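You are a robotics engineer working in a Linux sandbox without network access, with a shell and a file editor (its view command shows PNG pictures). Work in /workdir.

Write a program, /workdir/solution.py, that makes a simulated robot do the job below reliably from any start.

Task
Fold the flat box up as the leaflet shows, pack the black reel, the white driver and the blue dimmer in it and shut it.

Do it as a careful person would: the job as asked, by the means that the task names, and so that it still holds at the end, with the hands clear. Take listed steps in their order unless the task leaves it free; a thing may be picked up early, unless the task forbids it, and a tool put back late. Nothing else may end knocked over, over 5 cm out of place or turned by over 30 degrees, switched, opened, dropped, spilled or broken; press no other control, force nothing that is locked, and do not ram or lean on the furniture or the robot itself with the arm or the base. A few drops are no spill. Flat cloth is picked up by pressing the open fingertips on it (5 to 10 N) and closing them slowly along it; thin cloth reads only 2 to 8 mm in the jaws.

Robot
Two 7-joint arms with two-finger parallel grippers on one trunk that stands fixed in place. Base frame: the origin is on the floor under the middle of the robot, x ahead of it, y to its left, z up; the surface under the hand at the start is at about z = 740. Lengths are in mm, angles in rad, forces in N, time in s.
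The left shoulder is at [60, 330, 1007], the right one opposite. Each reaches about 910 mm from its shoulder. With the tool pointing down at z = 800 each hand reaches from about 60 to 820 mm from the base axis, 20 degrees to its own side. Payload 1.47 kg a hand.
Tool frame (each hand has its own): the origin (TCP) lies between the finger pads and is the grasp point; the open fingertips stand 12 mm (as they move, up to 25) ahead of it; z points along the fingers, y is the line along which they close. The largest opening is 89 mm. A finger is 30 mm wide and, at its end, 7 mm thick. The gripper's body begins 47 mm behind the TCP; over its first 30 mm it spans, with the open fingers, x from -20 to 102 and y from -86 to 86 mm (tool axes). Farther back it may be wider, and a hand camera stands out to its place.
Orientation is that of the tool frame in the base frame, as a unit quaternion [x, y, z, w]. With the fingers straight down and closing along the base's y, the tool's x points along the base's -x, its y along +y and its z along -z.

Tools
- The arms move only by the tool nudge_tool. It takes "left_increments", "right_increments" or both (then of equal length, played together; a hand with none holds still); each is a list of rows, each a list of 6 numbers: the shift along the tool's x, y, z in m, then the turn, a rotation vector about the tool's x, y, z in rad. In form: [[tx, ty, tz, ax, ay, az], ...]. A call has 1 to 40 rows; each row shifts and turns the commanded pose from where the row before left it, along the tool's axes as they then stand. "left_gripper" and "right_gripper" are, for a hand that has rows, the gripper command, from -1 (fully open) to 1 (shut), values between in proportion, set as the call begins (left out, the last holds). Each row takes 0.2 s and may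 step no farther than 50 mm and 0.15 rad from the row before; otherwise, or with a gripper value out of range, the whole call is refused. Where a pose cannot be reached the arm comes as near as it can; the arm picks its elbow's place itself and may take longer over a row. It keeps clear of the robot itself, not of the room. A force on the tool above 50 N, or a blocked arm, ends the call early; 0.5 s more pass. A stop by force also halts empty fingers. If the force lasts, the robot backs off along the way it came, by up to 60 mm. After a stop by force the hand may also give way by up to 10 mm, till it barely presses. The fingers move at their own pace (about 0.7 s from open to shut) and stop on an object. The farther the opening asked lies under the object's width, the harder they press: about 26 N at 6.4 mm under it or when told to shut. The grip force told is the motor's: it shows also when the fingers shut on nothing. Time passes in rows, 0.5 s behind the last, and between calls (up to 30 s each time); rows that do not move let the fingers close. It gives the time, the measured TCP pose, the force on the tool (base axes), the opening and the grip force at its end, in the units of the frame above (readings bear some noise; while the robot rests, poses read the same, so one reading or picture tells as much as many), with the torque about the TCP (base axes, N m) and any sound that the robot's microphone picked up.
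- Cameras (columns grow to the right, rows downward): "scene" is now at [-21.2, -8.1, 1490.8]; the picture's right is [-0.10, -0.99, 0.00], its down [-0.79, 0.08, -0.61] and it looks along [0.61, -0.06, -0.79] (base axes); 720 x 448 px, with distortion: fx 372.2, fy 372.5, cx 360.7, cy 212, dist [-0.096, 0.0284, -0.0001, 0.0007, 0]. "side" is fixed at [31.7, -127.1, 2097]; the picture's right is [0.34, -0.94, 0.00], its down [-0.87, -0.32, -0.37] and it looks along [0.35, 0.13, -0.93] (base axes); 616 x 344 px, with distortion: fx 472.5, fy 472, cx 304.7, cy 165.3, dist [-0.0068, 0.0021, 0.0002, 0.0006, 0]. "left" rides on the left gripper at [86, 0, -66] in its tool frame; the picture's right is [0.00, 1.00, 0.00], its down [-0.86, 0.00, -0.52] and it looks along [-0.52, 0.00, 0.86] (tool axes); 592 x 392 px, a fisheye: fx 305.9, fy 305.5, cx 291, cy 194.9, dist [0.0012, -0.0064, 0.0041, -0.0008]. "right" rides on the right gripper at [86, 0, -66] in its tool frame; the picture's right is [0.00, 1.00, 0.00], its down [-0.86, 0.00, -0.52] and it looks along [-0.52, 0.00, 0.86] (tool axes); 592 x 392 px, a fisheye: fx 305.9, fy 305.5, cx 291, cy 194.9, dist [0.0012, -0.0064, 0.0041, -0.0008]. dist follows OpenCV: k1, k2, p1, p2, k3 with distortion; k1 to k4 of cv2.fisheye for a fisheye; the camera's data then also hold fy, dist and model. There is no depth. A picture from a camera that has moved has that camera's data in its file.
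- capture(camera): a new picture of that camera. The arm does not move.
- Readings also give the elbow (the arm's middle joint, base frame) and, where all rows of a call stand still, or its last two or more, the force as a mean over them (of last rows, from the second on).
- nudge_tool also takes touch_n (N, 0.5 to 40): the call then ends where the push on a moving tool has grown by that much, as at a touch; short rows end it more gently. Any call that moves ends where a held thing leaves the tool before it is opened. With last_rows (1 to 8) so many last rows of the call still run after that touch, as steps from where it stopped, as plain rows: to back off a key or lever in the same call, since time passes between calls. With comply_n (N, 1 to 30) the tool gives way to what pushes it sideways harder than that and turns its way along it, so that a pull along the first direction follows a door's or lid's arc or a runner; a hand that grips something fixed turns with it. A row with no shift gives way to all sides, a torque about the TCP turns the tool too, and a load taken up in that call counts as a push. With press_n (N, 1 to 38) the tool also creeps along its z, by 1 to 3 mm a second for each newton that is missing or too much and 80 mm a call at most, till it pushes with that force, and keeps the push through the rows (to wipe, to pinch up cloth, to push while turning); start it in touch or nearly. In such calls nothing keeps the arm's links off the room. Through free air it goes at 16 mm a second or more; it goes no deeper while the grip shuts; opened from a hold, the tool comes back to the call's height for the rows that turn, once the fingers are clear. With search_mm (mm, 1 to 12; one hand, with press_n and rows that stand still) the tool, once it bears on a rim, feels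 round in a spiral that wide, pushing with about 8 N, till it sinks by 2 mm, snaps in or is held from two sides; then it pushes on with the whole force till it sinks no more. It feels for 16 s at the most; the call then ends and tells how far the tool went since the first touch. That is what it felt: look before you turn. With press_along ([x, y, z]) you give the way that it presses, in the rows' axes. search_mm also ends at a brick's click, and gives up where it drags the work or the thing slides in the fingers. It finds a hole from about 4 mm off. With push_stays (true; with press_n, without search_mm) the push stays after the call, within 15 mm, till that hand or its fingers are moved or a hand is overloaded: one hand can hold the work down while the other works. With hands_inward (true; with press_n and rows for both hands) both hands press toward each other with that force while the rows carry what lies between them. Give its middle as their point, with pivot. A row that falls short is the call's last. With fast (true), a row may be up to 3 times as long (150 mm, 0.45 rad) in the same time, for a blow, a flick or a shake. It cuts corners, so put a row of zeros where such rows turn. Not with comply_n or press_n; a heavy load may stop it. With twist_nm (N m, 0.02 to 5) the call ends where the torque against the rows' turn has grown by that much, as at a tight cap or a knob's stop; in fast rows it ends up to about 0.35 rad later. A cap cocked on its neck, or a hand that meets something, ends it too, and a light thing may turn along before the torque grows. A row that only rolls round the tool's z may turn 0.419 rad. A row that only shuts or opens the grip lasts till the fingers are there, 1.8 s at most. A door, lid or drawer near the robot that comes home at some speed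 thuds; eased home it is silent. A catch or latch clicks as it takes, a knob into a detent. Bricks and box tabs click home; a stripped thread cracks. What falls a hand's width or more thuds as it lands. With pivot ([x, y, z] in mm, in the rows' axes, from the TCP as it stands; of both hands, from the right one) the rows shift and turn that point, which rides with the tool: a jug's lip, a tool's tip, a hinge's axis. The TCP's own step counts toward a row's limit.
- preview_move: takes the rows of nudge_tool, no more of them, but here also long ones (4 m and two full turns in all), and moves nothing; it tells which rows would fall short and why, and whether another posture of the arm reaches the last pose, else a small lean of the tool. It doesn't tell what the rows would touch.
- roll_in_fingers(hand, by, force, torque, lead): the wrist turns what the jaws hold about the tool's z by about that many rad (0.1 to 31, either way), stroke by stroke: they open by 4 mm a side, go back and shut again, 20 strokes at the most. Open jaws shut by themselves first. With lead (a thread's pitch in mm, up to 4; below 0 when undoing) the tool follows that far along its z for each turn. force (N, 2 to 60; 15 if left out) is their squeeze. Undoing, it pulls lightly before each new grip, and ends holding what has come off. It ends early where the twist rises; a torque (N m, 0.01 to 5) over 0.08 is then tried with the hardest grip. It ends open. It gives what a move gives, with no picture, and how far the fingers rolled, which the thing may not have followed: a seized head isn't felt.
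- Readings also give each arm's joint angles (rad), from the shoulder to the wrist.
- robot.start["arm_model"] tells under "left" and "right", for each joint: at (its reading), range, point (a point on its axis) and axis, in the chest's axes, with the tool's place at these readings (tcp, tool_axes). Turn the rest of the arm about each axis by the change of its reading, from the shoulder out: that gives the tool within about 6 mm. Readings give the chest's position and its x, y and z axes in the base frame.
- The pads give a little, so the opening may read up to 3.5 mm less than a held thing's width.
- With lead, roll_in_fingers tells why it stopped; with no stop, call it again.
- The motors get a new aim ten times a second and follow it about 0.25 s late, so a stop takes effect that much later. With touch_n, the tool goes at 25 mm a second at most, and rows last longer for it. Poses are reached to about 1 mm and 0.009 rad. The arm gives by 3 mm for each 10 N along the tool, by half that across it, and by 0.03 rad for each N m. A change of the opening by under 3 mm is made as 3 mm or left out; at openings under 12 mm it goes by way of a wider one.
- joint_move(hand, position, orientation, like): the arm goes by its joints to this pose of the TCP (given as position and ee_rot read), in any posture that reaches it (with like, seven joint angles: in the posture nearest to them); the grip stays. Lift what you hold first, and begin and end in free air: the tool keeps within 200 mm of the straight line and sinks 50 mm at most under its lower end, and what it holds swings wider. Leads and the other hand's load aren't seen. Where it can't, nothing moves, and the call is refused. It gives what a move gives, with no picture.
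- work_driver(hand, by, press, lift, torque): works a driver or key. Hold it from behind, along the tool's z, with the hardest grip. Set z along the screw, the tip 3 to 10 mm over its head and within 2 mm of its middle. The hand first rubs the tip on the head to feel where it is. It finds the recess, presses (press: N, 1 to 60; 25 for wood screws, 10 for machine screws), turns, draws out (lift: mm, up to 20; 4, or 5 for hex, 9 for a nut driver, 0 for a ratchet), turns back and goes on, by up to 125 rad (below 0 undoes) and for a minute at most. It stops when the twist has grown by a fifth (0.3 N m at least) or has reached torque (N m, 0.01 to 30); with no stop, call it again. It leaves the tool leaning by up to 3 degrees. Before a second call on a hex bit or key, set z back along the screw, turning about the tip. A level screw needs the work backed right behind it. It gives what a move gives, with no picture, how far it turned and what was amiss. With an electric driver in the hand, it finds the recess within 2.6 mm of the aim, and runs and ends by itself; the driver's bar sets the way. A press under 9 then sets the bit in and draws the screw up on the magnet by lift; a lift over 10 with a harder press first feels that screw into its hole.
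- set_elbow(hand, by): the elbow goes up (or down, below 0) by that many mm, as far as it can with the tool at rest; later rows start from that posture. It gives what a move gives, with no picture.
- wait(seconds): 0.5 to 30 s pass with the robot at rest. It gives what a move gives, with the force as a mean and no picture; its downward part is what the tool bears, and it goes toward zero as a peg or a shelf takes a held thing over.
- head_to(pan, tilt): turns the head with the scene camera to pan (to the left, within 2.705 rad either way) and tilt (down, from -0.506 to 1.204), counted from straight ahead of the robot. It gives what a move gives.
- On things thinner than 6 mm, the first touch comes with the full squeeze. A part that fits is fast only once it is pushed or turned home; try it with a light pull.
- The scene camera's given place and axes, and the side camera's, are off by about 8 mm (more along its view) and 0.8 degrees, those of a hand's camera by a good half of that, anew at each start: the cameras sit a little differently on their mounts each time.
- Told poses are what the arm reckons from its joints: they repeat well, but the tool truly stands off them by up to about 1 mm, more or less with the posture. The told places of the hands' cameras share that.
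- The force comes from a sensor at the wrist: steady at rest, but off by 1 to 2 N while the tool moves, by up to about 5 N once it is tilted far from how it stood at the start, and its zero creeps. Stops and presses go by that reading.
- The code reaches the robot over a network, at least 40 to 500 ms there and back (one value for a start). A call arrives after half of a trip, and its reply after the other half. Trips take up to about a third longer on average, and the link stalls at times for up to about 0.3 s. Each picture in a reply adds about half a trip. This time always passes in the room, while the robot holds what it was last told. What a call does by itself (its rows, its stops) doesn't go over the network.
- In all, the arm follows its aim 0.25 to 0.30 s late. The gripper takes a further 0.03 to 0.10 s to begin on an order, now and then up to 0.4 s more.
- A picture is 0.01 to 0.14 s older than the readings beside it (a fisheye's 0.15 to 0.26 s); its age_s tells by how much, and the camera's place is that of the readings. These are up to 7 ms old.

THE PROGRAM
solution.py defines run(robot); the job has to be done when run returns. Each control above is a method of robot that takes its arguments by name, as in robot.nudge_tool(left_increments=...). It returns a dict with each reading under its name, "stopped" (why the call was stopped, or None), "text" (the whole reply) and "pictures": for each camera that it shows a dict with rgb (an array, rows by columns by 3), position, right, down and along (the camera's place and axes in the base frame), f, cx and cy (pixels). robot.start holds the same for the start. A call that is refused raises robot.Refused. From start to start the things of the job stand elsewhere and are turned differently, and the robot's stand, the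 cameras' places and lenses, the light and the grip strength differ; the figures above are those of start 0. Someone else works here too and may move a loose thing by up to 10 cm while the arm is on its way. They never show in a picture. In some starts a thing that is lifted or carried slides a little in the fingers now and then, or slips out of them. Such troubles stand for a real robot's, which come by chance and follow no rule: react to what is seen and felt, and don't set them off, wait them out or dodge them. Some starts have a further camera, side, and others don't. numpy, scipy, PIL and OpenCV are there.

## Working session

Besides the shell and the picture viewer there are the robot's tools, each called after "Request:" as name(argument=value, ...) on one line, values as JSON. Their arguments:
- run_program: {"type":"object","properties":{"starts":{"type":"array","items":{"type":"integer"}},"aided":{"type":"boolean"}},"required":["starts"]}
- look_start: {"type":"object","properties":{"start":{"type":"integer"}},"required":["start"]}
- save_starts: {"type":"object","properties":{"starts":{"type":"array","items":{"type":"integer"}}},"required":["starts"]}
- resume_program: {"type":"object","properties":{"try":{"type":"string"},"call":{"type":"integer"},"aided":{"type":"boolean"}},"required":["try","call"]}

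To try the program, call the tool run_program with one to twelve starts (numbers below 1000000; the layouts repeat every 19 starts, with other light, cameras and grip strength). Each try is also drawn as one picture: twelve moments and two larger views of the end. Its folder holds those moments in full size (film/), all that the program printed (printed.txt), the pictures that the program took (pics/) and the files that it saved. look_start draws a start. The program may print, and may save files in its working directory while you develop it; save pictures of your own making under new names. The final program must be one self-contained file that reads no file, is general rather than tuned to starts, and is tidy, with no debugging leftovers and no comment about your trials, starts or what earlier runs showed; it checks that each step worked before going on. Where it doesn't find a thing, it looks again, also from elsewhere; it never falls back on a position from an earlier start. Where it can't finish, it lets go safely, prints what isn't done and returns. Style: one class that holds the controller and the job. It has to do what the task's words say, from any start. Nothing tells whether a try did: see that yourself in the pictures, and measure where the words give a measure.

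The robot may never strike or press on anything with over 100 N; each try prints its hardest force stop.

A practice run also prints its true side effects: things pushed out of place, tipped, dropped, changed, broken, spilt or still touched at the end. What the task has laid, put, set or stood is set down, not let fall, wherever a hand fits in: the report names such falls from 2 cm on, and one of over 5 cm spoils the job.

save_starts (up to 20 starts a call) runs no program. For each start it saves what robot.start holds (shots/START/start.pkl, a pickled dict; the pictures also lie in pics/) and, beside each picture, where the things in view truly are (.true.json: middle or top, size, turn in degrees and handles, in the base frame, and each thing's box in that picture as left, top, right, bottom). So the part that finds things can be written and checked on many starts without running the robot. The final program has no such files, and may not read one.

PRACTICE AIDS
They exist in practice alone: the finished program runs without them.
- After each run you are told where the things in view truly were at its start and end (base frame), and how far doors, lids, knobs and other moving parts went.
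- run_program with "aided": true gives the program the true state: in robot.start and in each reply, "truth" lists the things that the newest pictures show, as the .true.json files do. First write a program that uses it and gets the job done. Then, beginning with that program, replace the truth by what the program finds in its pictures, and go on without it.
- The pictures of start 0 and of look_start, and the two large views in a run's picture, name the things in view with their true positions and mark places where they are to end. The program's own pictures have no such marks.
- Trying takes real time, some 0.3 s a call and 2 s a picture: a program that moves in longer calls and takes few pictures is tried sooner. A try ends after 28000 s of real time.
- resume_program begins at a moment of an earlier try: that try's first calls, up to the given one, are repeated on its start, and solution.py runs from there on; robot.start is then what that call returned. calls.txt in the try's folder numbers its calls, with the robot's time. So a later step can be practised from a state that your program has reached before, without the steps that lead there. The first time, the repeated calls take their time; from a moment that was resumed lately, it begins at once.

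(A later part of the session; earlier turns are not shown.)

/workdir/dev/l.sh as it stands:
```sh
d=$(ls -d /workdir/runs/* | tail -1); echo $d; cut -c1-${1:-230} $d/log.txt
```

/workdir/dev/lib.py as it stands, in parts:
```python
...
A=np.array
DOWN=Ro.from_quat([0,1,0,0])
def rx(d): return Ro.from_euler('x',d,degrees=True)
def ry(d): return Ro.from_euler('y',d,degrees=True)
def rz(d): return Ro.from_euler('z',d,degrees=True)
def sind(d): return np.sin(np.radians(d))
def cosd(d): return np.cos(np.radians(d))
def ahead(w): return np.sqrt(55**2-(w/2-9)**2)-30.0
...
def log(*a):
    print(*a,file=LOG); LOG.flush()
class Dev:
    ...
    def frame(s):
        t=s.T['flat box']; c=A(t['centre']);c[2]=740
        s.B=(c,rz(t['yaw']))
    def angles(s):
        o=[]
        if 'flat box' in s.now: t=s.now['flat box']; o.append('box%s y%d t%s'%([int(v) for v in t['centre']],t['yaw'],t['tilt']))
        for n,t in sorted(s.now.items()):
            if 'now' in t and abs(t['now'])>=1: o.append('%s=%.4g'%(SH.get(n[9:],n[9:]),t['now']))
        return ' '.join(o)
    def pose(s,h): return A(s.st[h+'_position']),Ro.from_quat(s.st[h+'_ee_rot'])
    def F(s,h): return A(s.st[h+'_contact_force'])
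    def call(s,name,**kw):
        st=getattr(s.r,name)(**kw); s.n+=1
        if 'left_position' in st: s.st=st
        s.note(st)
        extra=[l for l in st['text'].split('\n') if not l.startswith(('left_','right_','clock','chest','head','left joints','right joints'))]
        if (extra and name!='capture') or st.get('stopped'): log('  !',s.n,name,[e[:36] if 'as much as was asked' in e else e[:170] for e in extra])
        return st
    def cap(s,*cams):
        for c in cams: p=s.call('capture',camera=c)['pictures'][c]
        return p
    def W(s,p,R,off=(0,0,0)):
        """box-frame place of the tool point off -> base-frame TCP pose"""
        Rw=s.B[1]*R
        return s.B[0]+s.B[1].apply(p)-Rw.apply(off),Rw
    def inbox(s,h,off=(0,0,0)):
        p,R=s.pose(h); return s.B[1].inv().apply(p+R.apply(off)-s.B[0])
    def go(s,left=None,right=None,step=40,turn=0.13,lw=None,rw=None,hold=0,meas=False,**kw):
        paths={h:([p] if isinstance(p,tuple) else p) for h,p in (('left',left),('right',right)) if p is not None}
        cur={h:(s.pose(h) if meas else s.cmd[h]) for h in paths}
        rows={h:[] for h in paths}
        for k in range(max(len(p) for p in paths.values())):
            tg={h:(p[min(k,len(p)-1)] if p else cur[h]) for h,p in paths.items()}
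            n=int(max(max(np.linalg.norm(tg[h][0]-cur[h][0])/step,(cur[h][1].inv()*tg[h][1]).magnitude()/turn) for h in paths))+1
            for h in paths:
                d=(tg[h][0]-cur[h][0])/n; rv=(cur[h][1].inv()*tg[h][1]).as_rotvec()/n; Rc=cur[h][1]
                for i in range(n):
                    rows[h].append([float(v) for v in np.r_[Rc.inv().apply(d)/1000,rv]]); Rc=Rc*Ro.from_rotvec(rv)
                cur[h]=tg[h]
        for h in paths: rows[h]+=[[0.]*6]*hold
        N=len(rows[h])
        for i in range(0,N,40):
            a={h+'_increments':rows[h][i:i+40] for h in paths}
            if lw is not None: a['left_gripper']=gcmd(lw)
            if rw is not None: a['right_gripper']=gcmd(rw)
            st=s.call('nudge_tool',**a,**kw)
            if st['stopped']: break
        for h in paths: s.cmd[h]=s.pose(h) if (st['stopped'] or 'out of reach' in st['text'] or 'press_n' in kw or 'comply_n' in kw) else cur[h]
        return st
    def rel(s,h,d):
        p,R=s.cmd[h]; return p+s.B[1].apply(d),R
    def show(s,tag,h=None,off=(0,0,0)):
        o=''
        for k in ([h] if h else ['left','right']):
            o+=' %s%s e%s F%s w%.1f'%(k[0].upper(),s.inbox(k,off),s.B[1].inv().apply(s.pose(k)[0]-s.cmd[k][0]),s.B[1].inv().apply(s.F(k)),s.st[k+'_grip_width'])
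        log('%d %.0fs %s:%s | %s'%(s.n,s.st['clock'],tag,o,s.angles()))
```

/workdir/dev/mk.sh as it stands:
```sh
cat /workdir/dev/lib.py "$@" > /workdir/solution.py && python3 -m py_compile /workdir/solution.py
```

Request:
run_program(starts=[7], aided=true)

```text
start 7: the program ran to its end; ended at 126 s after 53 calls; force stops 0; side effects: none; picture: runs/009_start7/film.png
truly, at the start (base frame, mm): flat box middle [457.0, 28.0, 741.0], turned 5.0 degrees; black reel middle [365.0, -288.0, 748.0], turned -18.0 degrees; flat box inside top [457.0, 30.0, 743.0], turned 5.0 degrees; white driver middle [465.0, -347.0, 749.0], turned 151.0 degrees; blue dimmer middle [636.0, -242.0, 749.0], turned -98.0 degrees; flat box back wall middle [448.0, 139.0, 741.0], turned to -0.0 degrees (shut 90.0, open 0.0); flat box right back ear middle [553.0, 148.0, 741.0], turned to 0.0 degrees (shut 90.0, open 0.0); flat box right side middle [563.0, 38.0, 741.0], turned to 0.0 degrees (shut 90.0, open 0.0); flat box left back ear middle [342.0, 130.0, 741.0], turned to 0.0 degrees (shut 90.0, open 0.0); flat box left side middle [351.0, 19.0, 741.0], turned to 0.0 degrees (shut 90.0, open 0.0); flat box lid middle [438.0, 245.0, 741.0], turned to 0.0 degrees (shut 90.0, open 0.0); flat box front wall middle [467.0, -82.0, 741.0], turned to -0.0 degrees (shut 90.0, open 0.0); flat box right lid wing middle [534.0, 256.0, 741.0], turned to 0.0 degrees (shut 90.0, open 0.0); flat box left lid wing middle [343.0, 240.0, 741.0], turned to 0.0 degrees (shut 90.0, open 0.0); flat box wall top middle [469.0, -110.0, 741.0], turned to -0.0 degrees (shut 90.0, open 0.0); flat box right front ear middle [572.0, -75.0, 741.0], turned to -0.0 degrees (shut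 90.0, open 0.0)
truly, at the end (base frame, mm): flat box middle [459.0, 27.0, 742.0], turned 5.0 degrees; black reel middle [365.0, -288.0, 748.0], turned -18.0 degrees; flat box inside top [459.0, 28.0, 743.0], turned 5.0 degrees; white driver middle [465.0, -347.0, 749.0], turned 151.0 degrees; blue dimmer middle [636.0, -242.0, 749.0], turned -98.0 degrees; flat box left side middle [354.0, 17.0, 742.0], turned to 0.0 degrees (shut 90.0, open 0.0); flat box right side middle [565.0, 36.0, 742.0], turned to 0.0 degrees (shut 90.0, open 0.0); flat box back wall middle [450.0, 137.0, 742.0], turned to -0.0 degrees (shut 90.0, open 0.0); flat box front wall middle [469.0, -84.0, 742.0], turned to 0.0 degrees (shut 90.0, open 0.0); flat box left back ear middle [344.0, 128.0, 742.0], turned to 0.0 degrees (shut 90.0, open 0.0); flat box left front ear middle [364.0, -95.0, 742.0], turned to 0.0 degrees (shut 90.0, open 0.0); flat box right back ear middle [555.0, 146.0, 742.0], turned to 0.0 degrees (shut 90.0, open 0.0); flat box wall top middle [471.0, -112.0, 742.0], turned to -0.0 degrees (shut 90.0, open 0.0); flat box right front ear middle [575.0, -76.0, 742.0], turned to 0.0 degrees (shut 90.0, open 0.0); flat box inner wall middle [474.0, -139.0, 742.0], turned to -0.0 degrees (shut 90.0, open 0.0); flat box lid middle [441.0, 243.0, 741.0], turned to 0.0 degrees (shut 90.0, open 0.0)
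truly, parts that move: flat box back wall turns from 90 (shut) to 0 (open) degrees: -0 at the start, -0 to -0 on the way, -0 at the end; flat box right back ear turns from 90 (shut) to 0 (open) degrees: 0 at the start, 0 to 0 on the way, 0 at the end; flat box right side turns from 90 (shut) to 0 (open) degrees: 0 at the start, 0 to 0 on the way, 0 at the end; flat box left back ear turns from 90 (shut) to 0 (open) degrees: 0 at the start, 0 to 0 on the way, 0 at the end; flat box left side turns from 90 (shut) to 0 (open) degrees: 0 at the start, 0 to 11.2 on the way, 0 at the end; flat box lid turns from 90 (shut) to 0 (open) degrees: 0 at the start, 0 to 0 on the way, 0 at the end; flat box front wall turns from 90 (shut) to 0 (open) degrees: -0 at the start, -0 to -0 on the way, 0 at the end; flat box right lid wing turns from 90 (shut) to 0 (open) degrees: 0 at the start, 0 to 0 on the way, 0 at the end
```

```bash
sh /workdir/dev/l.sh
```

```text
/workdir/runs/009_start7
0 0s start: L[  3.1  58.5 307.4] e[0. 0. 0.] F[0. 0. 0.] w88.9 R[-104.4 -286.8  342.3] e[0. 0. 0.] F[0. 0. 0.] w88.9 | box[457, 28, 741] y5 t0
5 15s down: R[-140.2   -0.1   -0. ] e[-1.2  0.   0.3] F[-0.2 -0.1  0.2] w0.0 | box[457, 28, 741] y5 t0
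a10 [-127.8   -0.8    6.8] [10.4  1.7  1.5] [-0.05, 0.22, -0.03] box[459, 28, 741] y5 t0 LS=7.6
a11 [-127.5   -0.9    7.2] [11.7  1.6  1.3] [-0.05, 0.27, -0.04] box[459, 28, 741] y5 t0 LS=8.1
a12 [-127.3   -0.7    8.2] [10.4  1.7  1.8] [-0.06, 0.25, -0.04] box[460, 28, 741] y5 t0 LS=9.1
a13 [-127.    -0.7    8.7] [11.8  1.4  1.7] [-0.07, 0.28, -0.03] box[460, 28, 741] y5 t0 LS=9.6
a14 [-126.3   -0.8    9.8] [11.4  1.4  1.7] [-0.05, 0.29, -0.03] box[460, 28, 741] y5 t0 LS=11.2
a15 [-126.1   -0.8    9.8] [11.1  1.3  1.6] [-0.06, 0.29, -0.03] box[460, 28, 741] y5 t0 LS=11.2
a16 [-118.5    0.4   14.4] [-0.  -0.   0.1] [-0.02, -0.01, 0.0] box[460, 28, 741] y5 t0
17 38s off: R[-173.8   -0.    29.2] e[-0.3  0.   0.9] F[ 0.2 -0.   0. ] w0.0 | box[460, 28, 741] y5 t0
22 47s down: R[-139.7   -0.7    0.5] e[-0.6 -0.5  0.8] F[-0.1 -0.1  0. ] w0.0 | box[458, 28, 741] y5 t0
26 58s off: R[-178.3    0.1   20.2] e[-0.6  0.1  1.6] F[ 0.2 -0.1 -0.3] w0.0 | box[460, 27, 741] y5 t0
31 68s down: R[-139.8   -0.3    0.9] e[-0.8 -0.4  1.2] F[0.  0.  0.1] w0.0 | box[459, 28, 741] y5 t0
33 77s off: R[-178.8    0.2   17.6] e[-1.3  0.1  2. ] F[ 0.2  0.2 -0.3] w0.0 | box[459, 27, 741] y5 t0
38 86s down: R[-140.6    0.2    2.5] e[-1.6  0.2  2.8] F[-0.4 -0.1 -0.7] w0.0 | box[459, 27, 741] y5 t0
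a10 [-118.2    1.     4.4] [0.7 0.1 0.6] [0.03, -0.06, -0.01] box[459, 27, 741] y5 t0
a11 [-118.2    1.     4.4] [0.6 0.2 0.6] [0.03, -0.05, -0.02] box[459, 27, 741] y5 t0
a12 [-118.1    0.9    4.4] [0.6 0.2 0.6] [0.03, -0.05, -0.01] box[459, 27, 741] y5 t0
a13 [-118.1    0.9    4.4] [0.7 0.1 0.7] [0.03, -0.06, -0.01] box[459, 27, 741] y5 t0
a14 [-118.1    0.9    4.4] [0.7 0.1 0.6] [0.02, -0.06, -0.01] box[459, 27, 741] y5 t0
a15 [-118.1    0.9    4.4] [0.6 0.1 0.5] [0.02, -0.06, -0.01] box[459, 27, 741] y5 t0
a16 [-118.1    0.9    4.4] [0.7 0.1 0.6] [0.03, -0.07, -0.02] box[459, 27, 741] y5 t0
a18 [-118.1    0.9    4.4] [0.7 0.3 0.7] [0.04, -0.06, -0.03] box[459, 27, 741] y5 t0
a20 [-118.1    0.9    4.4] [0.6 0.1 0.6] [0.02, -0.05, -0.02] box[459, 27, 741] y5 t0
52 124s off: R[-174.4    0.1    0.2] e[-68.1  -0.  -23.4] F[-0.3  0.1 -0.7] w0.0 | box[460, 26, 741] y5 t0
```

```bash
cd /workdir && python3 - <<'E'
s=open('/workdir/dev/lib.py').read()
s=s.replace("cur={h:(s.pose(h) if meas else s.cmd[h]) for h in paths}","cur={h:(s.pose(h) if (meas or np.linalg.norm(s.F(h))<1.2) else s.cmd[h]) for h in paths}")
open('/workdir/dev/lib.py','w').write(s)
E
cat > dev/e2.py <<'E'
def run(robot):
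    d=Dev(robot); d.frame(); d.show('start')
    d.go(left=[d.W([30,100,200],rz(90)*DOWN),d.W([30,0,150],rz(180)*DOWN)],right=d.W([-150,-150,150],DOWN),lw=89,rw=0)
    RH=rx(0)*ry(28)*rz(180)*DOWN
    def trial(tag,Rf,E,w,N,top,step,y=0,z0=0):
        d.frame()
        d.go(left=d.W([40,0,10],RH,[15,0,12.3]))
        d.go(left=d.rel('left',[-8,0,-23]),step=3,hold=2)
        d.frame()
        R=Rf(0)
        d.go(right=[d.W([-139,y,30],R,E)],rw=w,hold=2)
        d.go(right=[d.W([-135,y,4],R,E)],rw=w,hold=2)
        d.go(right=d.rel('right',[0,0,-8]),step=1.5,touch_n=2)
        z0=d.inbox('right',E)[2]
        P=[]
        for a in np.arange(0,top+1,5.):
            ft=min(a*0.4,3.5)
            f=N*A([cosd(a),-sind(a)])+ft*A([sind(a),cosd(a)])
            p=A([-81.5,1.5])+48*A([-cosd(a),sind(a)])-(1.5-z0)*A([sind(a),cosd(a)])+f*[0.72,0.25]
            if a==0: p[1]=z0+0.3
            P.append(d.W([p[0],y,p[1]],Rf(a),E))
        d.go(right=P[0],step=3,hold=2); d.show(tag+' z0 %.1f'%z0,'right',E)
        d.go(right=P[1:],step=step,hold=2); d.show('   up','right',E)
        d.go(right=[d.rel('right',[-20*cosd(a),0,15*sind(a)]),d.rel('right',[-45,0,15])],step=5,hold=2); log('   off',d.angles())
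        if d.T['flat box left side']['now']>2:
            d.go(right=[d.W([-139,0,60],DOWN,[0,0,24]),d.W([-115,0,60],DOWN,[0,0,24]),d.W([-120,0,1],DOWN,[0,0,24]),d.W([-120,0,40],DOWN,[0,0,24])],step=15,rw=0);log('   flat',d.angles())
        d.go(left=d.rel('left',[8,0,23]),step=5)
    E=[-15,0,24.3]
    trial('V1',lambda a:DOWN,E,0,11,25,2)
    trial('V2',lambda a:DOWN,E,0,16,25,8)
    trial('V3',lambda a:ry(a)*DOWN,E,0,11,25,3)
    E=[0,-30,ahead(60)]
    trial('V4',lambda a:ry(-5)*rz(-90)*DOWN,E,60,12,25,3,-40)
    trial('V5',lambda a:ry(-5+a*0.6)*rz(-90)*DOWN,E,60,12,25,3,-40)
E
sh dev/mk.sh dev/e2.py
```

```text
(no output)
```

Request:
run_program(starts=[7], aided=true)

```text
start 7: the program ran to its end; ended at 102 s after 46 calls; force stops 0; side effects: none; picture: runs/010_start7/film.png
truly, at the start (base frame, mm): flat box middle [457.0, 28.0, 741.0], turned 5.0 degrees; black reel middle [365.0, -288.0, 748.0], turned -18.0 degrees; flat box inside top [457.0, 30.0, 743.0], turned 5.0 degrees; white driver middle [465.0, -347.0, 749.0], turned 151.0 degrees; blue dimmer middle [636.0, -242.0, 749.0], turned -98.0 degrees; flat box back wall middle [448.0, 139.0, 741.0], turned to -0.0 degrees (shut 90.0, open 0.0); flat box right back ear middle [553.0, 148.0, 741.0], turned to 0.0 degrees (shut 90.0, open 0.0); flat box right side middle [563.0, 38.0, 741.0], turned to 0.0 degrees (shut 90.0, open 0.0); flat box left back ear middle [342.0, 130.0, 741.0], turned to 0.0 degrees (shut 90.0, open 0.0); flat box left side middle [351.0, 19.0, 741.0], turned to 0.0 degrees (shut 90.0, open 0.0); flat box lid middle [438.0, 245.0, 741.0], turned to 0.0 degrees (shut 90.0, open 0.0); flat box front wall middle [467.0, -82.0, 741.0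], turned to -0.0 degrees (shut 90.0, open 0.0); flat box right lid wing middle [534.0, 256.0, 741.0], turned to 0.0 degrees (shut 90.0, open 0.0); flat box left lid wing middle [343.0, 240.0, 741.0], turned to 0.0 degrees (shut 90.0, open 0.0); flat box wall top middle [469.0, -110.0, 741.0], turned to -0.0 degrees (shut 90.0, open 0.0); flat box right front ear middle [572.0, -75.0, 741.0], turned to -0.0 degrees (shut 90.0, open 0.0)
truly, at the end (base frame, mm): flat box middle [504.0, 33.0, 742.0], turned 7.0 degrees; black reel middle [365.0, -288.0, 748.0], turned -18.0 degrees; flat box inside top [504.0, 35.0, 743.0], turned 7.0 degrees; white driver middle [465.0, -347.0, 749.0], turned 151.0 degrees; blue dimmer middle [636.0, -242.0, 749.0], turned -98.0 degrees; flat box left side middle [399.0, 20.0, 742.0], turned to 1.1 degrees (shut 90.0, open 0.0); flat box right side middle [610.0, 47.0, 742.0], turned to 0.1 degrees (shut 90.0, open 0.0); flat box left front ear middle [413.0, -92.0, 742.0], turned to 0.0 degrees (shut 90.0, open 0.0); flat box front wall middle [518.0, -77.0, 742.0], turned to 0.0 degrees (shut 90.0, open 0.0); flat box back wall middle [490.0, 144.0, 741.0], turned to -0.0 degrees (shut 90.0, open 0.0); flat box right front ear middle [624.0, -65.0, 742.0], turned to 0.0 degrees (shut 90.0, open 0.0); flat box right back ear middle [595.0, 157.0, 742.0], turned to 0.0 degrees (shut 90.0, open 0.0); flat box wall top middle [522.0, -105.0, 742.0], turned to 0.0 degrees (shut 90.0, open 0.0); flat box left back ear middle [385.0, 129.0, 742.0], turned to 0.0 degrees (shut 90.0, open 0.0); flat box inner wall middle [526.0, -132.0, 742.0], turned to -0.0 degrees (shut 90.0, open 0.0); flat box lid middle [476.0, 249.0, 741.0], turned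 to 0.0 degrees (shut 90.0, open 0.0)
truly, parts that move: flat box back wall turns from 90 (shut) to 0 (open) degrees: -0 at the start, -0 to -0 on the way, -0 at the end; flat box right back ear turns from 90 (shut) to 0 (open) degrees: 0 at the start, 0 to 0 on the way, 0 at the end; flat box right side turns from 90 (shut) to 0 (open) degrees: 0 at the start, 0 to 0.1 on the way, 0.1 at the end; flat box left back ear turns from 90 (shut) to 0 (open) degrees: 0 at the start, 0 to 0 on the way, 0 at the end; flat box left side turns from 90 (shut) to 0 (open) degrees: 0 at the start, 0 to 1.4 on the way, 1.1 at the end; flat box lid turns from 90 (shut) to 0 (open) degrees: 0 at the start, 0 to 0 on the way, 0 at the end; flat box front wall turns from 90 (shut) to 0 (open) degrees: -0 at the start, -0 to -0 on the way, 0 at the end; flat box right lid wing turns from 90 (shut) to 0 (open) degrees: 0 at the start, 0 to 0 on the way, 0 at the end
```

```bash
sh /workdir/dev/l.sh
```

```text
/workdir/runs/010_start7
0 0s start: L[  3.1  58.5 307.4] e[0. 0. 0.] F[0. 0. 0.] w88.9 R[-104.4 -286.8  342.3] e[0. 0. 0.] F[0. 0. 0.] w88.9 | box[457, 28, 741] y5 t0
  ! 6 nudge_tool ['stopped in row 5 (right hand): the f']
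7 18s V1 z0 -0.1: R[-121.1   -0.     0.2] e[ 0.5 -0.1 -0. ] F[-2.6  0.4  0.3] w0.0 | box[466, 29, 741] y5 t0
8 22s    up: R[-116.7   -0.5   20.1] e[ 0.7 -0.5  0.1] F[0.2 0.3 0.2] w0.0 | box[467, 29, 741] y5 t0 LS=1.3
   off box[467, 29, 741] y5 t0 LS=1.3
  ! 15 nudge_tool ['stopped in row 5 (right hand): the f']
16 38s V2 z0 0.0: R[-119.1    0.6   -0.1] e[-1.1  0.6 -0.4] F[-3.1  0.1  0.4] w0.0 | box[478, 30, 741] y5 t0
17 40s    up: R[-114.2    0.4   19.6] e[0.1 0.2 0.1] F[-0.2 -0.1 -0.2] w0.0 | box[479, 30, 741] y5 t0 LS=1.1
   off box[479, 30, 741] y5 t0 LS=1.1
  ! 24 nudge_tool ['stopped in row 5 (right hand): the f']
25 55s V3 z0 -0.0: R[-122.3    0.1    0.2] e[-0.6 -0.  -0.1] F[-2.7  0.3  0.3] w0.0 | box[487, 30, 741] y6 t0
26 59s    up: R[-118.1    0.8   20.1] e[-0.7  0.7  0.1] F[-0.7 -0.  -1. ] w0.0 | box[488, 31, 741] y5 t0 LS=1.4
   off box[488, 31, 741] y5 t0 LS=1.4
  ! 33 nudge_tool ['stopped in row 4 (right hand): the f']
34 76s V4 z0 0.5: R[-122.1  -40.3    0.6] e[-1.2 -0.3 -0.2] F[-2.6 -0.4  1.1] w60.9 | box[495, 31, 741] y6 t0
35 79s    up: R[-116.6  -40.6   19.6] e[-0.1 -0.6 -0.7] F[-0.4  0.  -0.1] w59.8 | box[496, 31, 741] y7 t0 LS=1.2
   off box[496, 31, 741] y7 t0 LS=1.2
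  ! 42 nudge_tool ['stopped in row 4 (right hand): the f']
43 94s V5 z0 0.5: R[-121.9  -39.9    0.4] e[-1.1  0.1 -0.4] F[-2.5  0.5  0.1] w60.5 | box[503, 33, 741] y7 t0
44 97s    up: R[-117.4  -39.8   20.2] e[-1. -0. -0.] F[-0.4 -0.1 -0.4] w59.8 | box[504, 33, 741] y7 t0 LS=1.1
   off box[504, 33, 741] y7 t0 LS=1.1
```

```bash
cd /workdir
python3 - <<'E'
s=open('/workdir/dev/e2.py').read()
a="        d.go(left=d.rel('left',[-8,0,-23]),step=3,hold=2)\n        d.frame()\n"
s=s.replace(a,"").replace("        P=[]\n",a+"        P=[]\n").replace("ry(28)","ry(24)")
open('/workdir/dev/e2.py','w').write(s)
E
sh dev/mk.sh dev/e2.py
```

```text
(no output)
```

Request:
run_program(starts=[7], aided=true)

```text
start 7: the program ran to its end; ended at 114 s after 48 calls; force stops 0; side effects: none; picture: runs/011_start7/film.png
truly, at the start (base frame, mm): flat box middle [457.0, 28.0, 741.0], turned 5.0 degrees; black reel middle [365.0, -288.0, 748.0], turned -18.0 degrees; flat box inside top [457.0, 30.0, 743.0], turned 5.0 degrees; white driver middle [465.0, -347.0, 749.0], turned 151.0 degrees; blue dimmer middle [636.0, -242.0, 749.0], turned -98.0 degrees; flat box back wall middle [448.0, 139.0, 741.0], turned to -0.0 degrees (shut 90.0, open 0.0); flat box right back ear middle [553.0, 148.0, 741.0], turned to 0.0 degrees (shut 90.0, open 0.0); flat box right side middle [563.0, 38.0, 741.0], turned to 0.0 degrees (shut 90.0, open 0.0); flat box left back ear middle [342.0, 130.0, 741.0], turned to 0.0 degrees (shut 90.0, open 0.0); flat box left side middle [351.0, 19.0, 741.0], turned to 0.0 degrees (shut 90.0, open 0.0); flat box lid middle [438.0, 245.0, 741.0], turned to 0.0 degrees (shut 90.0, open 0.0); flat box front wall middle [467.0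, -82.0, 741.0], turned to -0.0 degrees (shut 90.0, open 0.0); flat box right lid wing middle [534.0, 256.0, 741.0], turned to 0.0 degrees (shut 90.0, open 0.0); flat box left lid wing middle [343.0, 240.0, 741.0], turned to 0.0 degrees (shut 90.0, open 0.0); flat box wall top middle [469.0, -110.0, 741.0], turned to -0.0 degrees (shut 90.0, open 0.0); flat box right front ear middle [572.0, -75.0, 741.0], turned to -0.0 degrees (shut 90.0, open 0.0)
truly, at the end (base frame, mm): flat box middle [464.0, 26.0, 742.0], turned 6.0 degrees; black reel middle [365.0, -288.0, 748.0], turned -18.0 degrees; flat box inside top [463.0, 27.0, 743.0], turned 6.0 degrees; white driver middle [465.0, -347.0, 749.0], turned 151.0 degrees; blue dimmer middle [636.0, -242.0, 749.0], turned -98.0 degrees; flat box left side middle [358.0, 16.0, 743.0], turned to 2.5 degrees (shut 90.0, open 0.0); flat box right side middle [569.0, 36.0, 742.0], turned to 0.0 degrees (shut 90.0, open 0.0); flat box front wall middle [474.0, -85.0, 742.0], turned to 0.0 degrees (shut 90.0, open 0.0); flat box back wall middle [453.0, 137.0, 741.0], turned to -0.0 degrees (shut 90.0, open 0.0); flat box left back ear middle [347.0, 126.0, 743.0], turned to 0.1 degrees (shut 90.0, open 0.0); flat box left front ear middle [369.0, -96.0, 743.0], turned to 0.0 degrees (shut 90.0, open 0.0); flat box right back ear middle [558.0, 146.0, 742.0], turned to 0.0 degrees (shut 90.0, open 0.0); flat box right front ear middle [580.0, -76.0, 742.0], turned to 0.0 degrees (shut 90.0, open 0.0); flat box wall top middle [477.0, -113.0, 742.0], turned to -0.0 degrees (shut 90.0, open 0.0); flat box inner wall middle [480.0, -140.0, 742.0], turned to -0.0 degrees (shut 90.0, open 0.0); flat box lid middle [442.0, 242.0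, 741.0], turned to 0.0 degrees (shut 90.0, open 0.0)
truly, parts that move: flat box back wall turns from 90 (shut) to 0 (open) degrees: -0 at the start, -0 to -0 on the way, -0 at the end; flat box right back ear turns from 90 (shut) to 0 (open) degrees: 0 at the start, 0 to 0 on the way, 0 at the end; flat box right side turns from 90 (shut) to 0 (open) degrees: 0 at the start, 0 to 0 on the way, 0 at the end; flat box left back ear turns from 90 (shut) to 0 (open) degrees: 0 at the start, 0 to 0.1 on the way, 0.1 at the end; flat box left side turns from 90 (shut) to 0 (open) degrees: 0 at the start, 0 to 3.2 on the way, 2.5 at the end; flat box lid turns from 90 (shut) to 0 (open) degrees: 0 at the start, 0 to 0 on the way, 0 at the end; flat box front wall turns from 90 (shut) to 0 (open) degrees: -0 at the start, -0 to -0 on the way, 0 at the end; flat box right lid wing turns from 90 (shut) to 0 (open) degrees: 0 at the start, 0 to 0 on the way, 0 at the end
```

```bash
sh /workdir/dev/l.sh | grep -v "stopped in"
```

```text
/workdir/runs/011_start7
0 0s start: L[  3.1  58.5 307.4] e[0. 0. 0.] F[0. 0. 0.] w88.9 R[-104.4 -286.8  342.3] e[0. 0. 0.] F[0. 0. 0.] w88.9 | box[457, 28, 741] y5 t0
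7 18s V1 z0 -0.2: R[-129.1    0.    -0. ] e[-7.2  0.1  0.1] F[-13.5  -2.4   5.5] w0.0 | box[458, 28, 741] y5 t0
8 22s    up: R[-118.    -0.4   19.8] e[-0.5 -0.3 -0. ] F[0.1 0.1 0.3] w0.0 | box[459, 28, 741] y5 t0
   off box[459, 28, 741] y5 t0
16 37s V2 z0 0.1: R[-126.4    0.    -0.1] e[-8.  -0.  -0.2] F[-15.8  -1.9   6.2] w0.0 | box[462, 27, 741] y5 t0
17 40s    up: R[-113.8   -0.3   19. ] e[ 0.4 -0.3 -0.5] F[-0.2 -0.2 -0.2] w0.0 | box[463, 27, 741] y5 t0
   off box[463, 27, 741] y5 t0
25 55s V3 z0 -0.1: R[-128.8    0.1   -0.2] e[-6.8  0.3 -0.2] F[-13.4  -2.5   5.7] w0.0 | box[462, 27, 741] y5 t0
26 58s    up: R[-117.4    0.3   17.4] e[-1.5  0.3 -2.8] F[-0.7 -0.  -0.5] w0.0 | box[463, 27, 741] y5 t0
   off box[463, 27, 741] y5 t0
34 76s V4 z0 0.5: R[-127.2  -41.1    0.2] e[-5.8 -0.8 -1.3] F[-11.7  -2.9   3.6] w62.3 | box[463, 27, 741] y5 t0
35 79s    up: R[-116.   -39.8   20.2] e[ 0.7  0.2 -0.4] F[0.  0.  0.1] w59.8 | box[465, 26, 741] y5 t0 LS=2.6
   off box[465, 26, 741] y5 t0 LS=2.6
   flat box[465, 26, 741] y5 t0 LS=2.5
44 102s V5 z0 0.4: R[-127.1  -40.8    0.4] e[-5.9 -0.6 -0.6] F[-10.   -1.4   2.5] w61.9 | box[465, 26, 741] y5 t0 LS=1.7
45 104s    up: R[-117.1  -40.9   20.8] e[-0.6 -1.   0.6] F[-0.2  0.1 -0.4] w59.8 | box[465, 26, 741] y6 t0 LS=3.2
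   off box[465, 26, 741] y6 t0 LS=3.2
   flat box[465, 26, 741] y6 t0 LS=2.5
```

```bash
cd /workdir
cat > dev/e2.py <<'E'
def run(robot):
    d=Dev(robot); d.frame(); d.show('start')
    d.go(left=[d.W([30,100,200],rz(90)*DOWN),d.W([110,0,150],rz(180)*DOWN)],right=d.W([-150,-150,150],DOWN),lw=89,rw=0)
    RH=rz(180)*DOWN
    def trial(tag,Rf,E,w,N,top,step,y=20,z0=0):
        d.frame()
        d.go(left=d.W([110,20,10],RH,[0,0,12.]))
        R=Rf(0)
        d.go(right=[d.W([-139,y,30],R,E)],rw=w,hold=2)
        d.go(right=[d.W([-135,y,4],R,E)],rw=w,hold=2)
        d.go(right=d.rel('right',[0,0,-8]),step=1.5,touch_n=2)
        z0=d.inbox('right',E)[2]
        d.go(left=d.rel('left',[-2,0,-15]),step=3,hold=2);d.show('hold','left')
        d.frame()
        dr=N*0.7
        for a in [0,0,1,2,4,6,8,10,12,14,17,20,25,30,35,40]:
            if a>top: break
            p=A([81.5,1.5])+(211.5-dr)*A([-cosd(a),sind(a)])-(1.5-z0)*A([sind(a),cosd(a)])
            if a==0: p[1]=z0+0.1
            d.go(right=d.W([p[0],y,p[1]],Rf(a),E),step=step,hold=2)
            F=-d.B[1].inv().apply(d.F('right'));fr=F[0]*cosd(a)-F[2]*sind(a)
            log(tag,'a%d ft %.1f fr %.1f dr %.1f'%(a,F[0]*sind(a)+F[2]*cosd(a),fr,dr),d.inbox('right',E),d.angles())
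            if a>2 and d.T['flat box']['tilt']<a*0.5: break
            dr+=0.5*(N-fr)
        d.go(right=[d.rel('right',[-20,0,0]),d.rel('right',[-45,0,15])],step=5,hold=2); log('   off',d.angles())
        d.go(left=d.rel('left',[2,0,40]),step=5); log('   free',d.angles())
        return a>top
    E=[-15,0,24.3]
    if not trial('V1',lambda a:DOWN,E,0,4,30,4):
        E=[0,-30,ahead(60)]
        trial('V5',lambda a:ry(-5+a)*rz(-90)*DOWN,E,60,4,30,4)
    d.call('wait',seconds=30);d.cap('scene'); log(d.angles())
E
sh dev/mk.sh dev/e2.py
```

```text
(no output)
```

Request:
run_program(starts=[7], aided=true)

```text
start 7: the program ran to its end; ended at 95 s after 35 calls; force stops 0; side effects: none; picture: runs/012_start7/film.png
truly, at the start (base frame, mm): flat box middle [457.0, 28.0, 741.0], turned 5.0 degrees; black reel middle [365.0, -288.0, 748.0], turned -18.0 degrees; flat box inside top [457.0, 30.0, 743.0], turned 5.0 degrees; white driver middle [465.0, -347.0, 749.0], turned 151.0 degrees; blue dimmer middle [636.0, -242.0, 749.0], turned -98.0 degrees; flat box back wall middle [448.0, 139.0, 741.0], turned to -0.0 degrees (shut 90.0, open 0.0); flat box right back ear middle [553.0, 148.0, 741.0], turned to 0.0 degrees (shut 90.0, open 0.0); flat box right side middle [563.0, 38.0, 741.0], turned to 0.0 degrees (shut 90.0, open 0.0); flat box left back ear middle [342.0, 130.0, 741.0], turned to 0.0 degrees (shut 90.0, open 0.0); flat box left side middle [351.0, 19.0, 741.0], turned to 0.0 degrees (shut 90.0, open 0.0); flat box lid middle [438.0, 245.0, 741.0], turned to 0.0 degrees (shut 90.0, open 0.0); flat box front wall middle [467.0, -82.0, 741.0], turned to -0.0 degrees (shut 90.0, open 0.0); flat box right lid wing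 middle [534.0, 256.0, 741.0], turned to 0.0 degrees (shut 90.0, open 0.0); flat box left lid wing middle [343.0, 240.0, 741.0], turned to 0.0 degrees (shut 90.0, open 0.0); flat box wall top middle [469.0, -110.0, 741.0], turned to -0.0 degrees (shut 90.0, open 0.0); flat box right front ear middle [572.0, -75.0, 741.0], turned to -0.0 degrees (shut 90.0, open 0.0)
truly, at the end (base frame, mm): flat box middle [456.0, 28.0, 742.0], turned 5.0 degrees; black reel middle [365.0, -288.0, 748.0], turned -18.0 degrees; flat box inside top [456.0, 29.0, 743.0], turned 5.0 degrees; white driver middle [465.0, -347.0, 749.0], turned 151.0 degrees; blue dimmer middle [636.0, -242.0, 749.0], turned -98.0 degrees; flat box right side middle [562.0, 36.0, 742.0], turned to -0.0 degrees (shut 90.0, open 0.0); flat box left side middle [351.0, 19.0, 742.0], turned to 0.7 degrees (shut 90.0, open 0.0); flat box right back ear middle [553.0, 147.0, 742.0], turned to 0.1 degrees (shut 90.0, open 0.0); flat box left back ear middle [342.0, 129.0, 742.0], turned to 0.1 degrees (shut 90.0, open 0.0); flat box right front ear middle [571.0, -76.0, 742.0], turned to 0.0 degrees (shut 90.0, open 0.0); flat box back wall middle [447.0, 139.0, 742.0], turned to -0.0 degrees (shut 90.0, open 0.0); flat box left front ear middle [360.0, -93.0, 742.0], turned to -0.0 degrees (shut 90.0, open 0.0); flat box front wall middle [466.0, -83.0, 742.0], turned to 0.0 degrees (shut 90.0, open 0.0); flat box wall top middle [468.0, -111.0, 742.0], turned to -0.0 degrees (shut 90.0, open 0.0); flat box right lid wing middle [534.0, 255.0, 742.0], turned to 0.8 degrees (shut 90.0, open 0.0); box leaflet middle [780.0, 84.0, 873.0], turned -96.0 degrees
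truly, parts that move: flat box back wall turns from 90 (shut) to 0 (open) degrees: -0 at the start, -0 to 3.3 on the way, -0 at the end; flat box right back ear turns from 90 (shut) to 0 (open) degrees: 0 at the start, 0 to 0.1 on the way, 0.1 at the end; flat box right side turns from 90 (shut) to 0 (open) degrees: 0 at the start, 0 to 10.7 on the way, -0 at the end; flat box left back ear turns from 90 (shut) to 0 (open) degrees: 0 at the start, 0 to 0.1 on the way, 0.1 at the end; flat box left side turns from 90 (shut) to 0 (open) degrees: 0 at the start, 0 to 3.1 on the way, 0.7 at the end; flat box lid turns from 90 (shut) to 0 (open) degrees: 0 at the start, 0 to 0 on the way, 0 at the end; flat box front wall turns from 90 (shut) to 0 (open) degrees: -0 at the start, -0 to 0.3 on the way, 0 at the end; flat box right lid wing turns from 90 (shut) to 0 (open) degrees: 0 at the start, 0 to 0.8 on the way, 0.8 at the end
```

```bash
sh /workdir/dev/l.sh | grep -v "stopped in"
```

```text
/workdir/runs/012_start7
0 0s start: L[  3.1  58.5 307.4] e[0. 0. 0.] F[0. 0. 0.] w88.9 R[-104.4 -286.8  342.3] e[0. 0. 0.] F[0. 0. 0.] w88.9 | box[457, 28, 741] y5 t0
6 15s hold: L[109.4  19.6  15.1] e[ 1.4 -0.4  8.1] F[-3.8  3.7 13.6] w89.2 | box[457, 28, 741] y5 t0
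V1 a0 ft -1.6 fr 4.1 dr 2.8 [-129.4   19.9   -0.1] box[458, 28, 742] y5 t0
V1 a0 ft -1.5 fr 3.9 dr 2.8 [-129.2   20.    -0.1] box[458, 28, 742] y5 t0
V1 a1 ft -0.0 fr 3.1 dr 2.8 [-129.2   20.     2.9] box[458, 28, 743] y5 t1
V1 a2 ft 0.3 fr 3.1 dr 3.3 [-128.9   20.     6.3] box[458, 28, 744] y5 t2 RS=1.6
V1 a4 ft 0.9 fr 3.9 dr 3.7 [-128.    19.8   12.9] box[459, 28, 746] y5 t3 BW=1.2 RS=3.3
V1 a6 ft 1.1 fr 3.4 dr 3.8 [-127.7   19.5   21.2] box[459, 27, 749] y5 t5 BW=1.9 LS=1.1 RS=5.4
V1 a8 ft 1.1 fr 3.9 dr 4.1 [-126.5   19.4   27.4] box[460, 27, 752] y5 t7 BW=2.3 LS=1.5 RS=7.1
V1 a10 ft -0.0 fr -0.2 dr 4.1 [-122.7   20.2   36. ] box[459, 27, 741] y5 t0 LS=1
   off box[459, 27, 741] y5 t0 LS=1
   free box[457, 28, 742] y5 t0 LS=1
21 43s hold: L[109.7  19.8  15. ] e[ 1.7 -0.2  8. ] F[-2.9  2.8 13.4] w89.2 | box[457, 27, 741] y5 t0 LS=1
V5 a0 ft -0.4 fr 2.6 dr 2.8 [-129.    20.     0.3] box[458, 27, 742] y5 t0
V5 a0 ft -1.6 fr 3.1 dr 3.5 [-128.7   20.1    0.3] box[458, 27, 741] y5 t0
V5 a1 ft 0.4 fr 3.7 dr 3.9 [-127.6   19.8    2.8] box[459, 27, 743] y5 t1
V5 a2 ft 0.6 fr 2.6 dr 4.1 [-127.7   20.2    7.2] box[459, 27, 744] y5 t2 RS=1.8
V5 a4 ft 0.7 fr 4.4 dr 4.8 [-127.    19.9   14.3] box[459, 27, 747] y5 t4 BW=1.1 LS=1 RS=3.7
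V5 a6 ft 0.8 fr 3.9 dr 4.5 [-126.5   20.2   21. ] box[460, 27, 749] y5 t5 BW=1.7 LS=1.5 RS=5.4
V5 a8 ft 1.3 fr 3.6 dr 4.6 [-125.8   20.    28.1] box[460, 27, 752] y5 t7 BW=2.3 LS=2 RS=7.1
V5 a10 ft 1.1 fr 4.0 dr 4.8 [-124.6   19.9   35.6] box[460, 27, 755] y5 t9 BW=2.8 LS=2.6 RS=9
V5 a12 ft 1.3 fr 4.0 dr 4.8 [-123.3   19.9   42.9] box[461, 27, 757] y5 t11 BW=3.3 LS=3.1 RS=10.7
V5 a14 ft -0.1 fr 0.2 dr 4.8 [-119.1   20.5   50.6] box[459, 27, 741] y5 t0
   off box[459, 27, 741] y5 t0
   free box[456, 28, 742] y5 t0
box[456, 28, 742] y5 t0
```

```bash
cd /workdir
cat > dev/e2.py <<'E'
def run(robot):
    d=Dev(robot); d.frame(); d.show('start')
    d.go(left=[d.W([0,100,220],rz(90)*DOWN),d.W([20,0,150],rz(180)*DOWN)],right=d.W([-150,-150,150],DOWN),lw=89,rw=0)
    RH=ry(20)*rz(180)*DOWN
    w=50; EA=[-15,w/2+2,ahead(w)]; EB=[-15,-w/2-2,ahead(w)]
    def rep(tag,a,E):
        F=-d.B[1].inv().apply(d.F('right'));fr=F[0]*cosd(a)-F[2]*sind(a)
        log(tag,'a%d ft %.1f fr %.1f'%(a,F[0]*sind(a)+F[2]*cosd(a),fr),d.inbox('right',E),F,d.angles())
    d.go(left=d.W([25,0,10],RH,[15,0,12.]))
    R=rz(-4)*rx(-1)*DOWN
    d.go(right=[d.W([-139,27,30],R,EA)],rw=w,hold=2)
    d.go(right=[d.W([-135,27,4],R,EA)],rw=w,hold=2)
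    d.go(right=d.rel('right',[0,0,-8]),step=1.5,touch_n=2)
    z0=d.inbox('right',EA)[2]
    d.go(left=d.rel('left',[-8,0,-21]),step=3,hold=2);d.show('hold','left')
    x=-123.5
    d.go(right=d.W([x,27,z0+0.5],R,EA),step=3,hold=2); rep('push',0,EA)
    d.go(right=d.W([x,27,z0+7.5],rz(-4)*rx(5.5)*DOWN,EA),step=2,hold=2); rep('lift',6,EB)
    d.go(right=d.W([x,27,z0+7.5],rz(0)*rx(5.5)*DOWN,EA),step=2,hold=2); rep('both',6,EB)
    zb=z0+7.5-54*sind(5.5)
    d.go(right=d.W([x,-27,zb],rz(6)*rx(5.5)*DOWN,EB),step=2,hold=2); rep('B',6,EB)
    d.go(right=d.W([x+1,-27,zb+4],rz(6)*DOWN,EB),step=2,hold=2); rep('level',10,EB)
    EC=[-15,0,ahead(w)-5]
    for a in (15,20,30,40,50,60,75,90):
        r=49-6*max(0,1-a/90)
        d.go(right=d.W([-81.5-r*cosd(a),0,2+r*sind(a)],ry(-min(a-10,20))*DOWN,EC),step=3,hold=2); rep('arc',a,EC)
    E=[-15,0,ahead(w)]
    d.go(right=d.rel('right',[-40,0,0]),step=5,hold=2); log('   off',d.angles())
    if d.T['flat box left side']['now']<30: return
    for x,z in ((-83,35),(-73,35),(-63,35),(-53,30)):
        d.go(right=[d.W([-125,0,70],DOWN,E),d.W([-125,0,30],DOWN,E),d.W([min(x,-83),0,35],DOWN,E),d.W([x,0,z],DOWN,E)],step=8,hold=2); d.show('push','right',E)
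        d.go(right=[d.W([x-30,0,70],DOWN,E)],step=8,hold=2); log('   off',d.angles())
    for k in range(4):
        d.call('wait',seconds=30); d.go(right=[],hold=1); log('   wait',d.angles())
    d.cap('scene')
E
sh dev/mk.sh dev/e2.py
```

```text
(no output)
```

Request:
run_program(starts=[7], aided=true)

```text
start 7: the program ran to its end; ended at 197 s after 37 calls; force stops 0; side effects: kit box is still touched; picture: runs/013_start7/film.png
truly, at the start (base frame, mm): flat box middle [457.0, 28.0, 741.0], turned 5.0 degrees; black reel middle [365.0, -288.0, 748.0], turned -18.0 degrees; flat box inside top [457.0, 30.0, 743.0], turned 5.0 degrees; white driver middle [465.0, -347.0, 749.0], turned 151.0 degrees; blue dimmer middle [636.0, -242.0, 749.0], turned -98.0 degrees; flat box back wall middle [448.0, 139.0, 741.0], turned to -0.0 degrees (shut 90.0, open 0.0); flat box right back ear middle [553.0, 148.0, 741.0], turned to 0.0 degrees (shut 90.0, open 0.0); flat box right side middle [563.0, 38.0, 741.0], turned to 0.0 degrees (shut 90.0, open 0.0); flat box left back ear middle [342.0, 130.0, 741.0], turned to 0.0 degrees (shut 90.0, open 0.0); flat box left side middle [351.0, 19.0, 741.0], turned to 0.0 degrees (shut 90.0, open 0.0); flat box lid middle [438.0, 245.0, 741.0], turned to 0.0 degrees (shut 90.0, open 0.0); flat box front wall middle [467.0, -82.0, 741.0], turned to -0.0 degrees (shut 90.0, open 0.0); flat box right lid wing middle [534.0, 256.0, 741.0], turned to 0.0 degrees (shut 90.0, open 0.0); flat box left lid wing middle [343.0, 240.0, 741.0], turned to 0.0 degrees (shut 90.0, open 0.0); flat box wall top middle [469.0, -110.0, 741.0], turned to -0.0 degrees (shut 90.0, open 0.0); flat box right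 front ear middle [572.0, -75.0, 741.0], turned to -0.0 degrees (shut 90.0, open 0.0)
truly, at the end (base frame, mm): flat box middle [459.0, 26.0, 741.0], turned 5.0 degrees; black reel middle [365.0, -288.0, 748.0], turned -18.0 degrees; flat box inside top [459.0, 28.0, 743.0], turned 5.0 degrees; white driver middle [465.0, -347.0, 749.0], turned 151.0 degrees; blue dimmer middle [636.0, -242.0, 749.0], turned -98.0 degrees; flat box left side middle [369.0, 18.0, 765.0], turned to 68.8 degrees (shut 90.0, open 0.0); flat box right side middle [565.0, 36.0, 742.0], turned to 0.0 degrees (shut 90.0, open 0.0); flat box front wall middle [469.0, -85.0, 741.0], turned to -0.0 degrees (shut 90.0, open 0.0); flat box back wall middle [450.0, 137.0, 741.0], turned to 0.0 degrees (shut 90.0, open 0.0); flat box left back ear middle [360.0, 129.0, 764.0], turned to 0.0 degrees (shut 90.0, open 0.0); flat box left front ear middle [379.0, -94.0, 764.0], turned to 0.0 degrees (shut 90.0, open 0.0); flat box wall top middle [471.0, -112.0, 742.0], turned to -0.0 degrees (shut 90.0, open 0.0); flat box right back ear middle [555.0, 146.0, 742.0], turned to 0.0 degrees (shut 90.0, open 0.0); flat box right front ear middle [575.0, -76.0, 742.0], turned to 0.0 degrees (shut 90.0, open 0.0); flat box inner wall middle [474.0, -140.0, 742.0], turned to -0.0 degrees (shut 90.0, open 0.0); flat box lid middle [440.0, 243.0, 741.0], turned to -0.0 degrees (shut 90.0, open 0.0)
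truly, parts that move: flat box back wall turns from 90 (shut) to 0 (open) degrees: -0 at the start, -0 to -0 on the way, 0 at the end; flat box right back ear turns from 90 (shut) to 0 (open) degrees: 0 at the start, 0 to 0 on the way, 0 at the end; flat box right side turns from 90 (shut) to 0 (open) degrees: 0 at the start, 0 to 0 on the way, 0 at the end; flat box left back ear turns from 90 (shut) to 0 (open) degrees: 0 at the start, 0 to 0 on the way, 0 at the end; flat box left side turns from 90 (shut) to 0 (open) degrees: 0 at the start, 0 to 132.9 on the way, 68.8 at the end; flat box lid turns from 90 (shut) to 0 (open) degrees: 0 at the start, 0 to 0 on the way, -0 at the end; flat box front wall turns from 90 (shut) to 0 (open) degrees: -0 at the start, -0 to -0 on the way, -0 at the end; flat box right lid wing turns from 90 (shut) to 0 (open) degrees: 0 at the start, 0 to 0 on the way, 0 at the end
```

```bash
sh /workdir/dev/l.sh | grep -v "stopped in"
```

```text
/workdir/runs/013_start7
0 0s start: L[  3.1  58.5 307.4] e[0. 0. 0.] F[0. 0. 0.] w88.9 R[-104.4 -286.8  342.3] e[0. 0. 0.] F[0. 0. 0.] w88.9 | box[457, 28, 741] y5 t0
6 16s hold: L[11.8 -1.  18.6] e[ 4.7 -1.  13.2] F[-2.6  5.6 23.5] w89.6 | box[457, 28, 741] y5 t0
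push a0 ft -2.7 fr 8.4 [-129.2   27.3    0.2] [ 8.4  0.6 -2.7] box[458, 28, 741] y5 t0
lift a6 ft 2.0 fr 6.2 [-131.9  -27.     0.5] [ 6.4 -0.5  1.3] box[458, 28, 741] y5 t0 LS=6.2
both a6 ft 0.9 fr 6.7 [-128.6  -27.     0.4] [6.8 0.4 0.2] box[459, 28, 741] y5 t0 LS=6.2
B a6 ft 0.3 fr 6.4 [-128.5  -27.8    0.4] [ 6.4  0.9 -0.4] box[459, 28, 741] y5 t0 LS=6.2
level a10 ft 3.0 fr 7.1 [-127.5  -28.4    3.5] [7.5 0.5 1.7] box[459, 28, 741] y5 t0 LS=9.9
arc a15 ft 3.7 fr 4.1 [-127.2   -1.2   10.9] [5.  0.5 2.5] box[459, 28, 741] y5 t0 LS=12.4
arc a20 ft 5.0 fr 3.4 [-126.6   -1.1   14. ] [4.9 0.5 3.5] box[459, 28, 741] y5 t0 LS=15.8
arc a30 ft 4.3 fr 3.5 [-123.6   -0.8   22.3] [5.2 0.6 2. ] box[460, 28, 741] y5 t0 LS=26.4
arc a40 ft 4.3 fr 2.4 [-119.4   -1.    29.6] [4.6 1.1 1.7] box[460, 28, 741] y5 t0 LS=36
arc a50 ft 4.5 fr 4.6 [-114.5   -0.6   35.6] [ 6.4  1.2 -0.6] box[460, 28, 741] y5 t0 LS=45.3
arc a60 ft 4.1 fr 3.4 [-107.5   -0.4   41.2] [ 5.2  1.4 -0.9] box[460, 28, 741] y5 t0 LS=56
arc a75 ft 3.6 fr 1.0 [-95.7  -0.2  46.7] [ 3.7  0.8 -0. ] box[460, 28, 741] y5 t0 LS=71.5
arc a90 ft 3.4 fr -1.4 [-83.1  -0.3  49.3] [ 3.4 -0.3  1.4] box[460, 28, 741] y5 t0 LS=88.1
   off box[460, 28, 741] y5 t0 LS=44.1
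21 46s push: R[-84.6   0.4  34.6] e[-1.6  0.5 -0.4] F[-3.4  0.1  1. ] w50.0 | box[460, 27, 741] y5 t0 LS=84.5
   off box[460, 27, 741] y5 t0 LS=45.3
23 52s push: R[-76.1   0.6  34.6] e[-2.9  0.6 -0.3] F[-4.9  1.1  0.9] w50.0 | box[460, 27, 741] y5 t0 LS=97
   off box[460, 27, 741] y5 t0 LS=50
25 59s push: R[-65.4  -0.2  33.4] e[-2.2 -0.2 -1.5] F[-5.   0.8 -0.4] w49.7 | box[460, 27, 741] y5 t0 LS=114.9
   off box[460, 27, 741] y5 t0 LS=58.4
27 67s push: R[-55.6   0.1  28.7] e[-2.5  0.1 -1.2] F[-4.6  0.7  1. ] w50.0 | box[460, 27, 741] y5 t0 LS=132.9
   off box[460, 27, 741] y5 t0 LS=68.9
   wait box[460, 27, 741] y5 t0 LS=68.9
   wait box[460, 27, 741] y5 t0 LS=68.8
   wait box[459, 27, 741] y5 t0 LS=68.8
   wait box[459, 26, 741] y5 t0 LS=68.8
```

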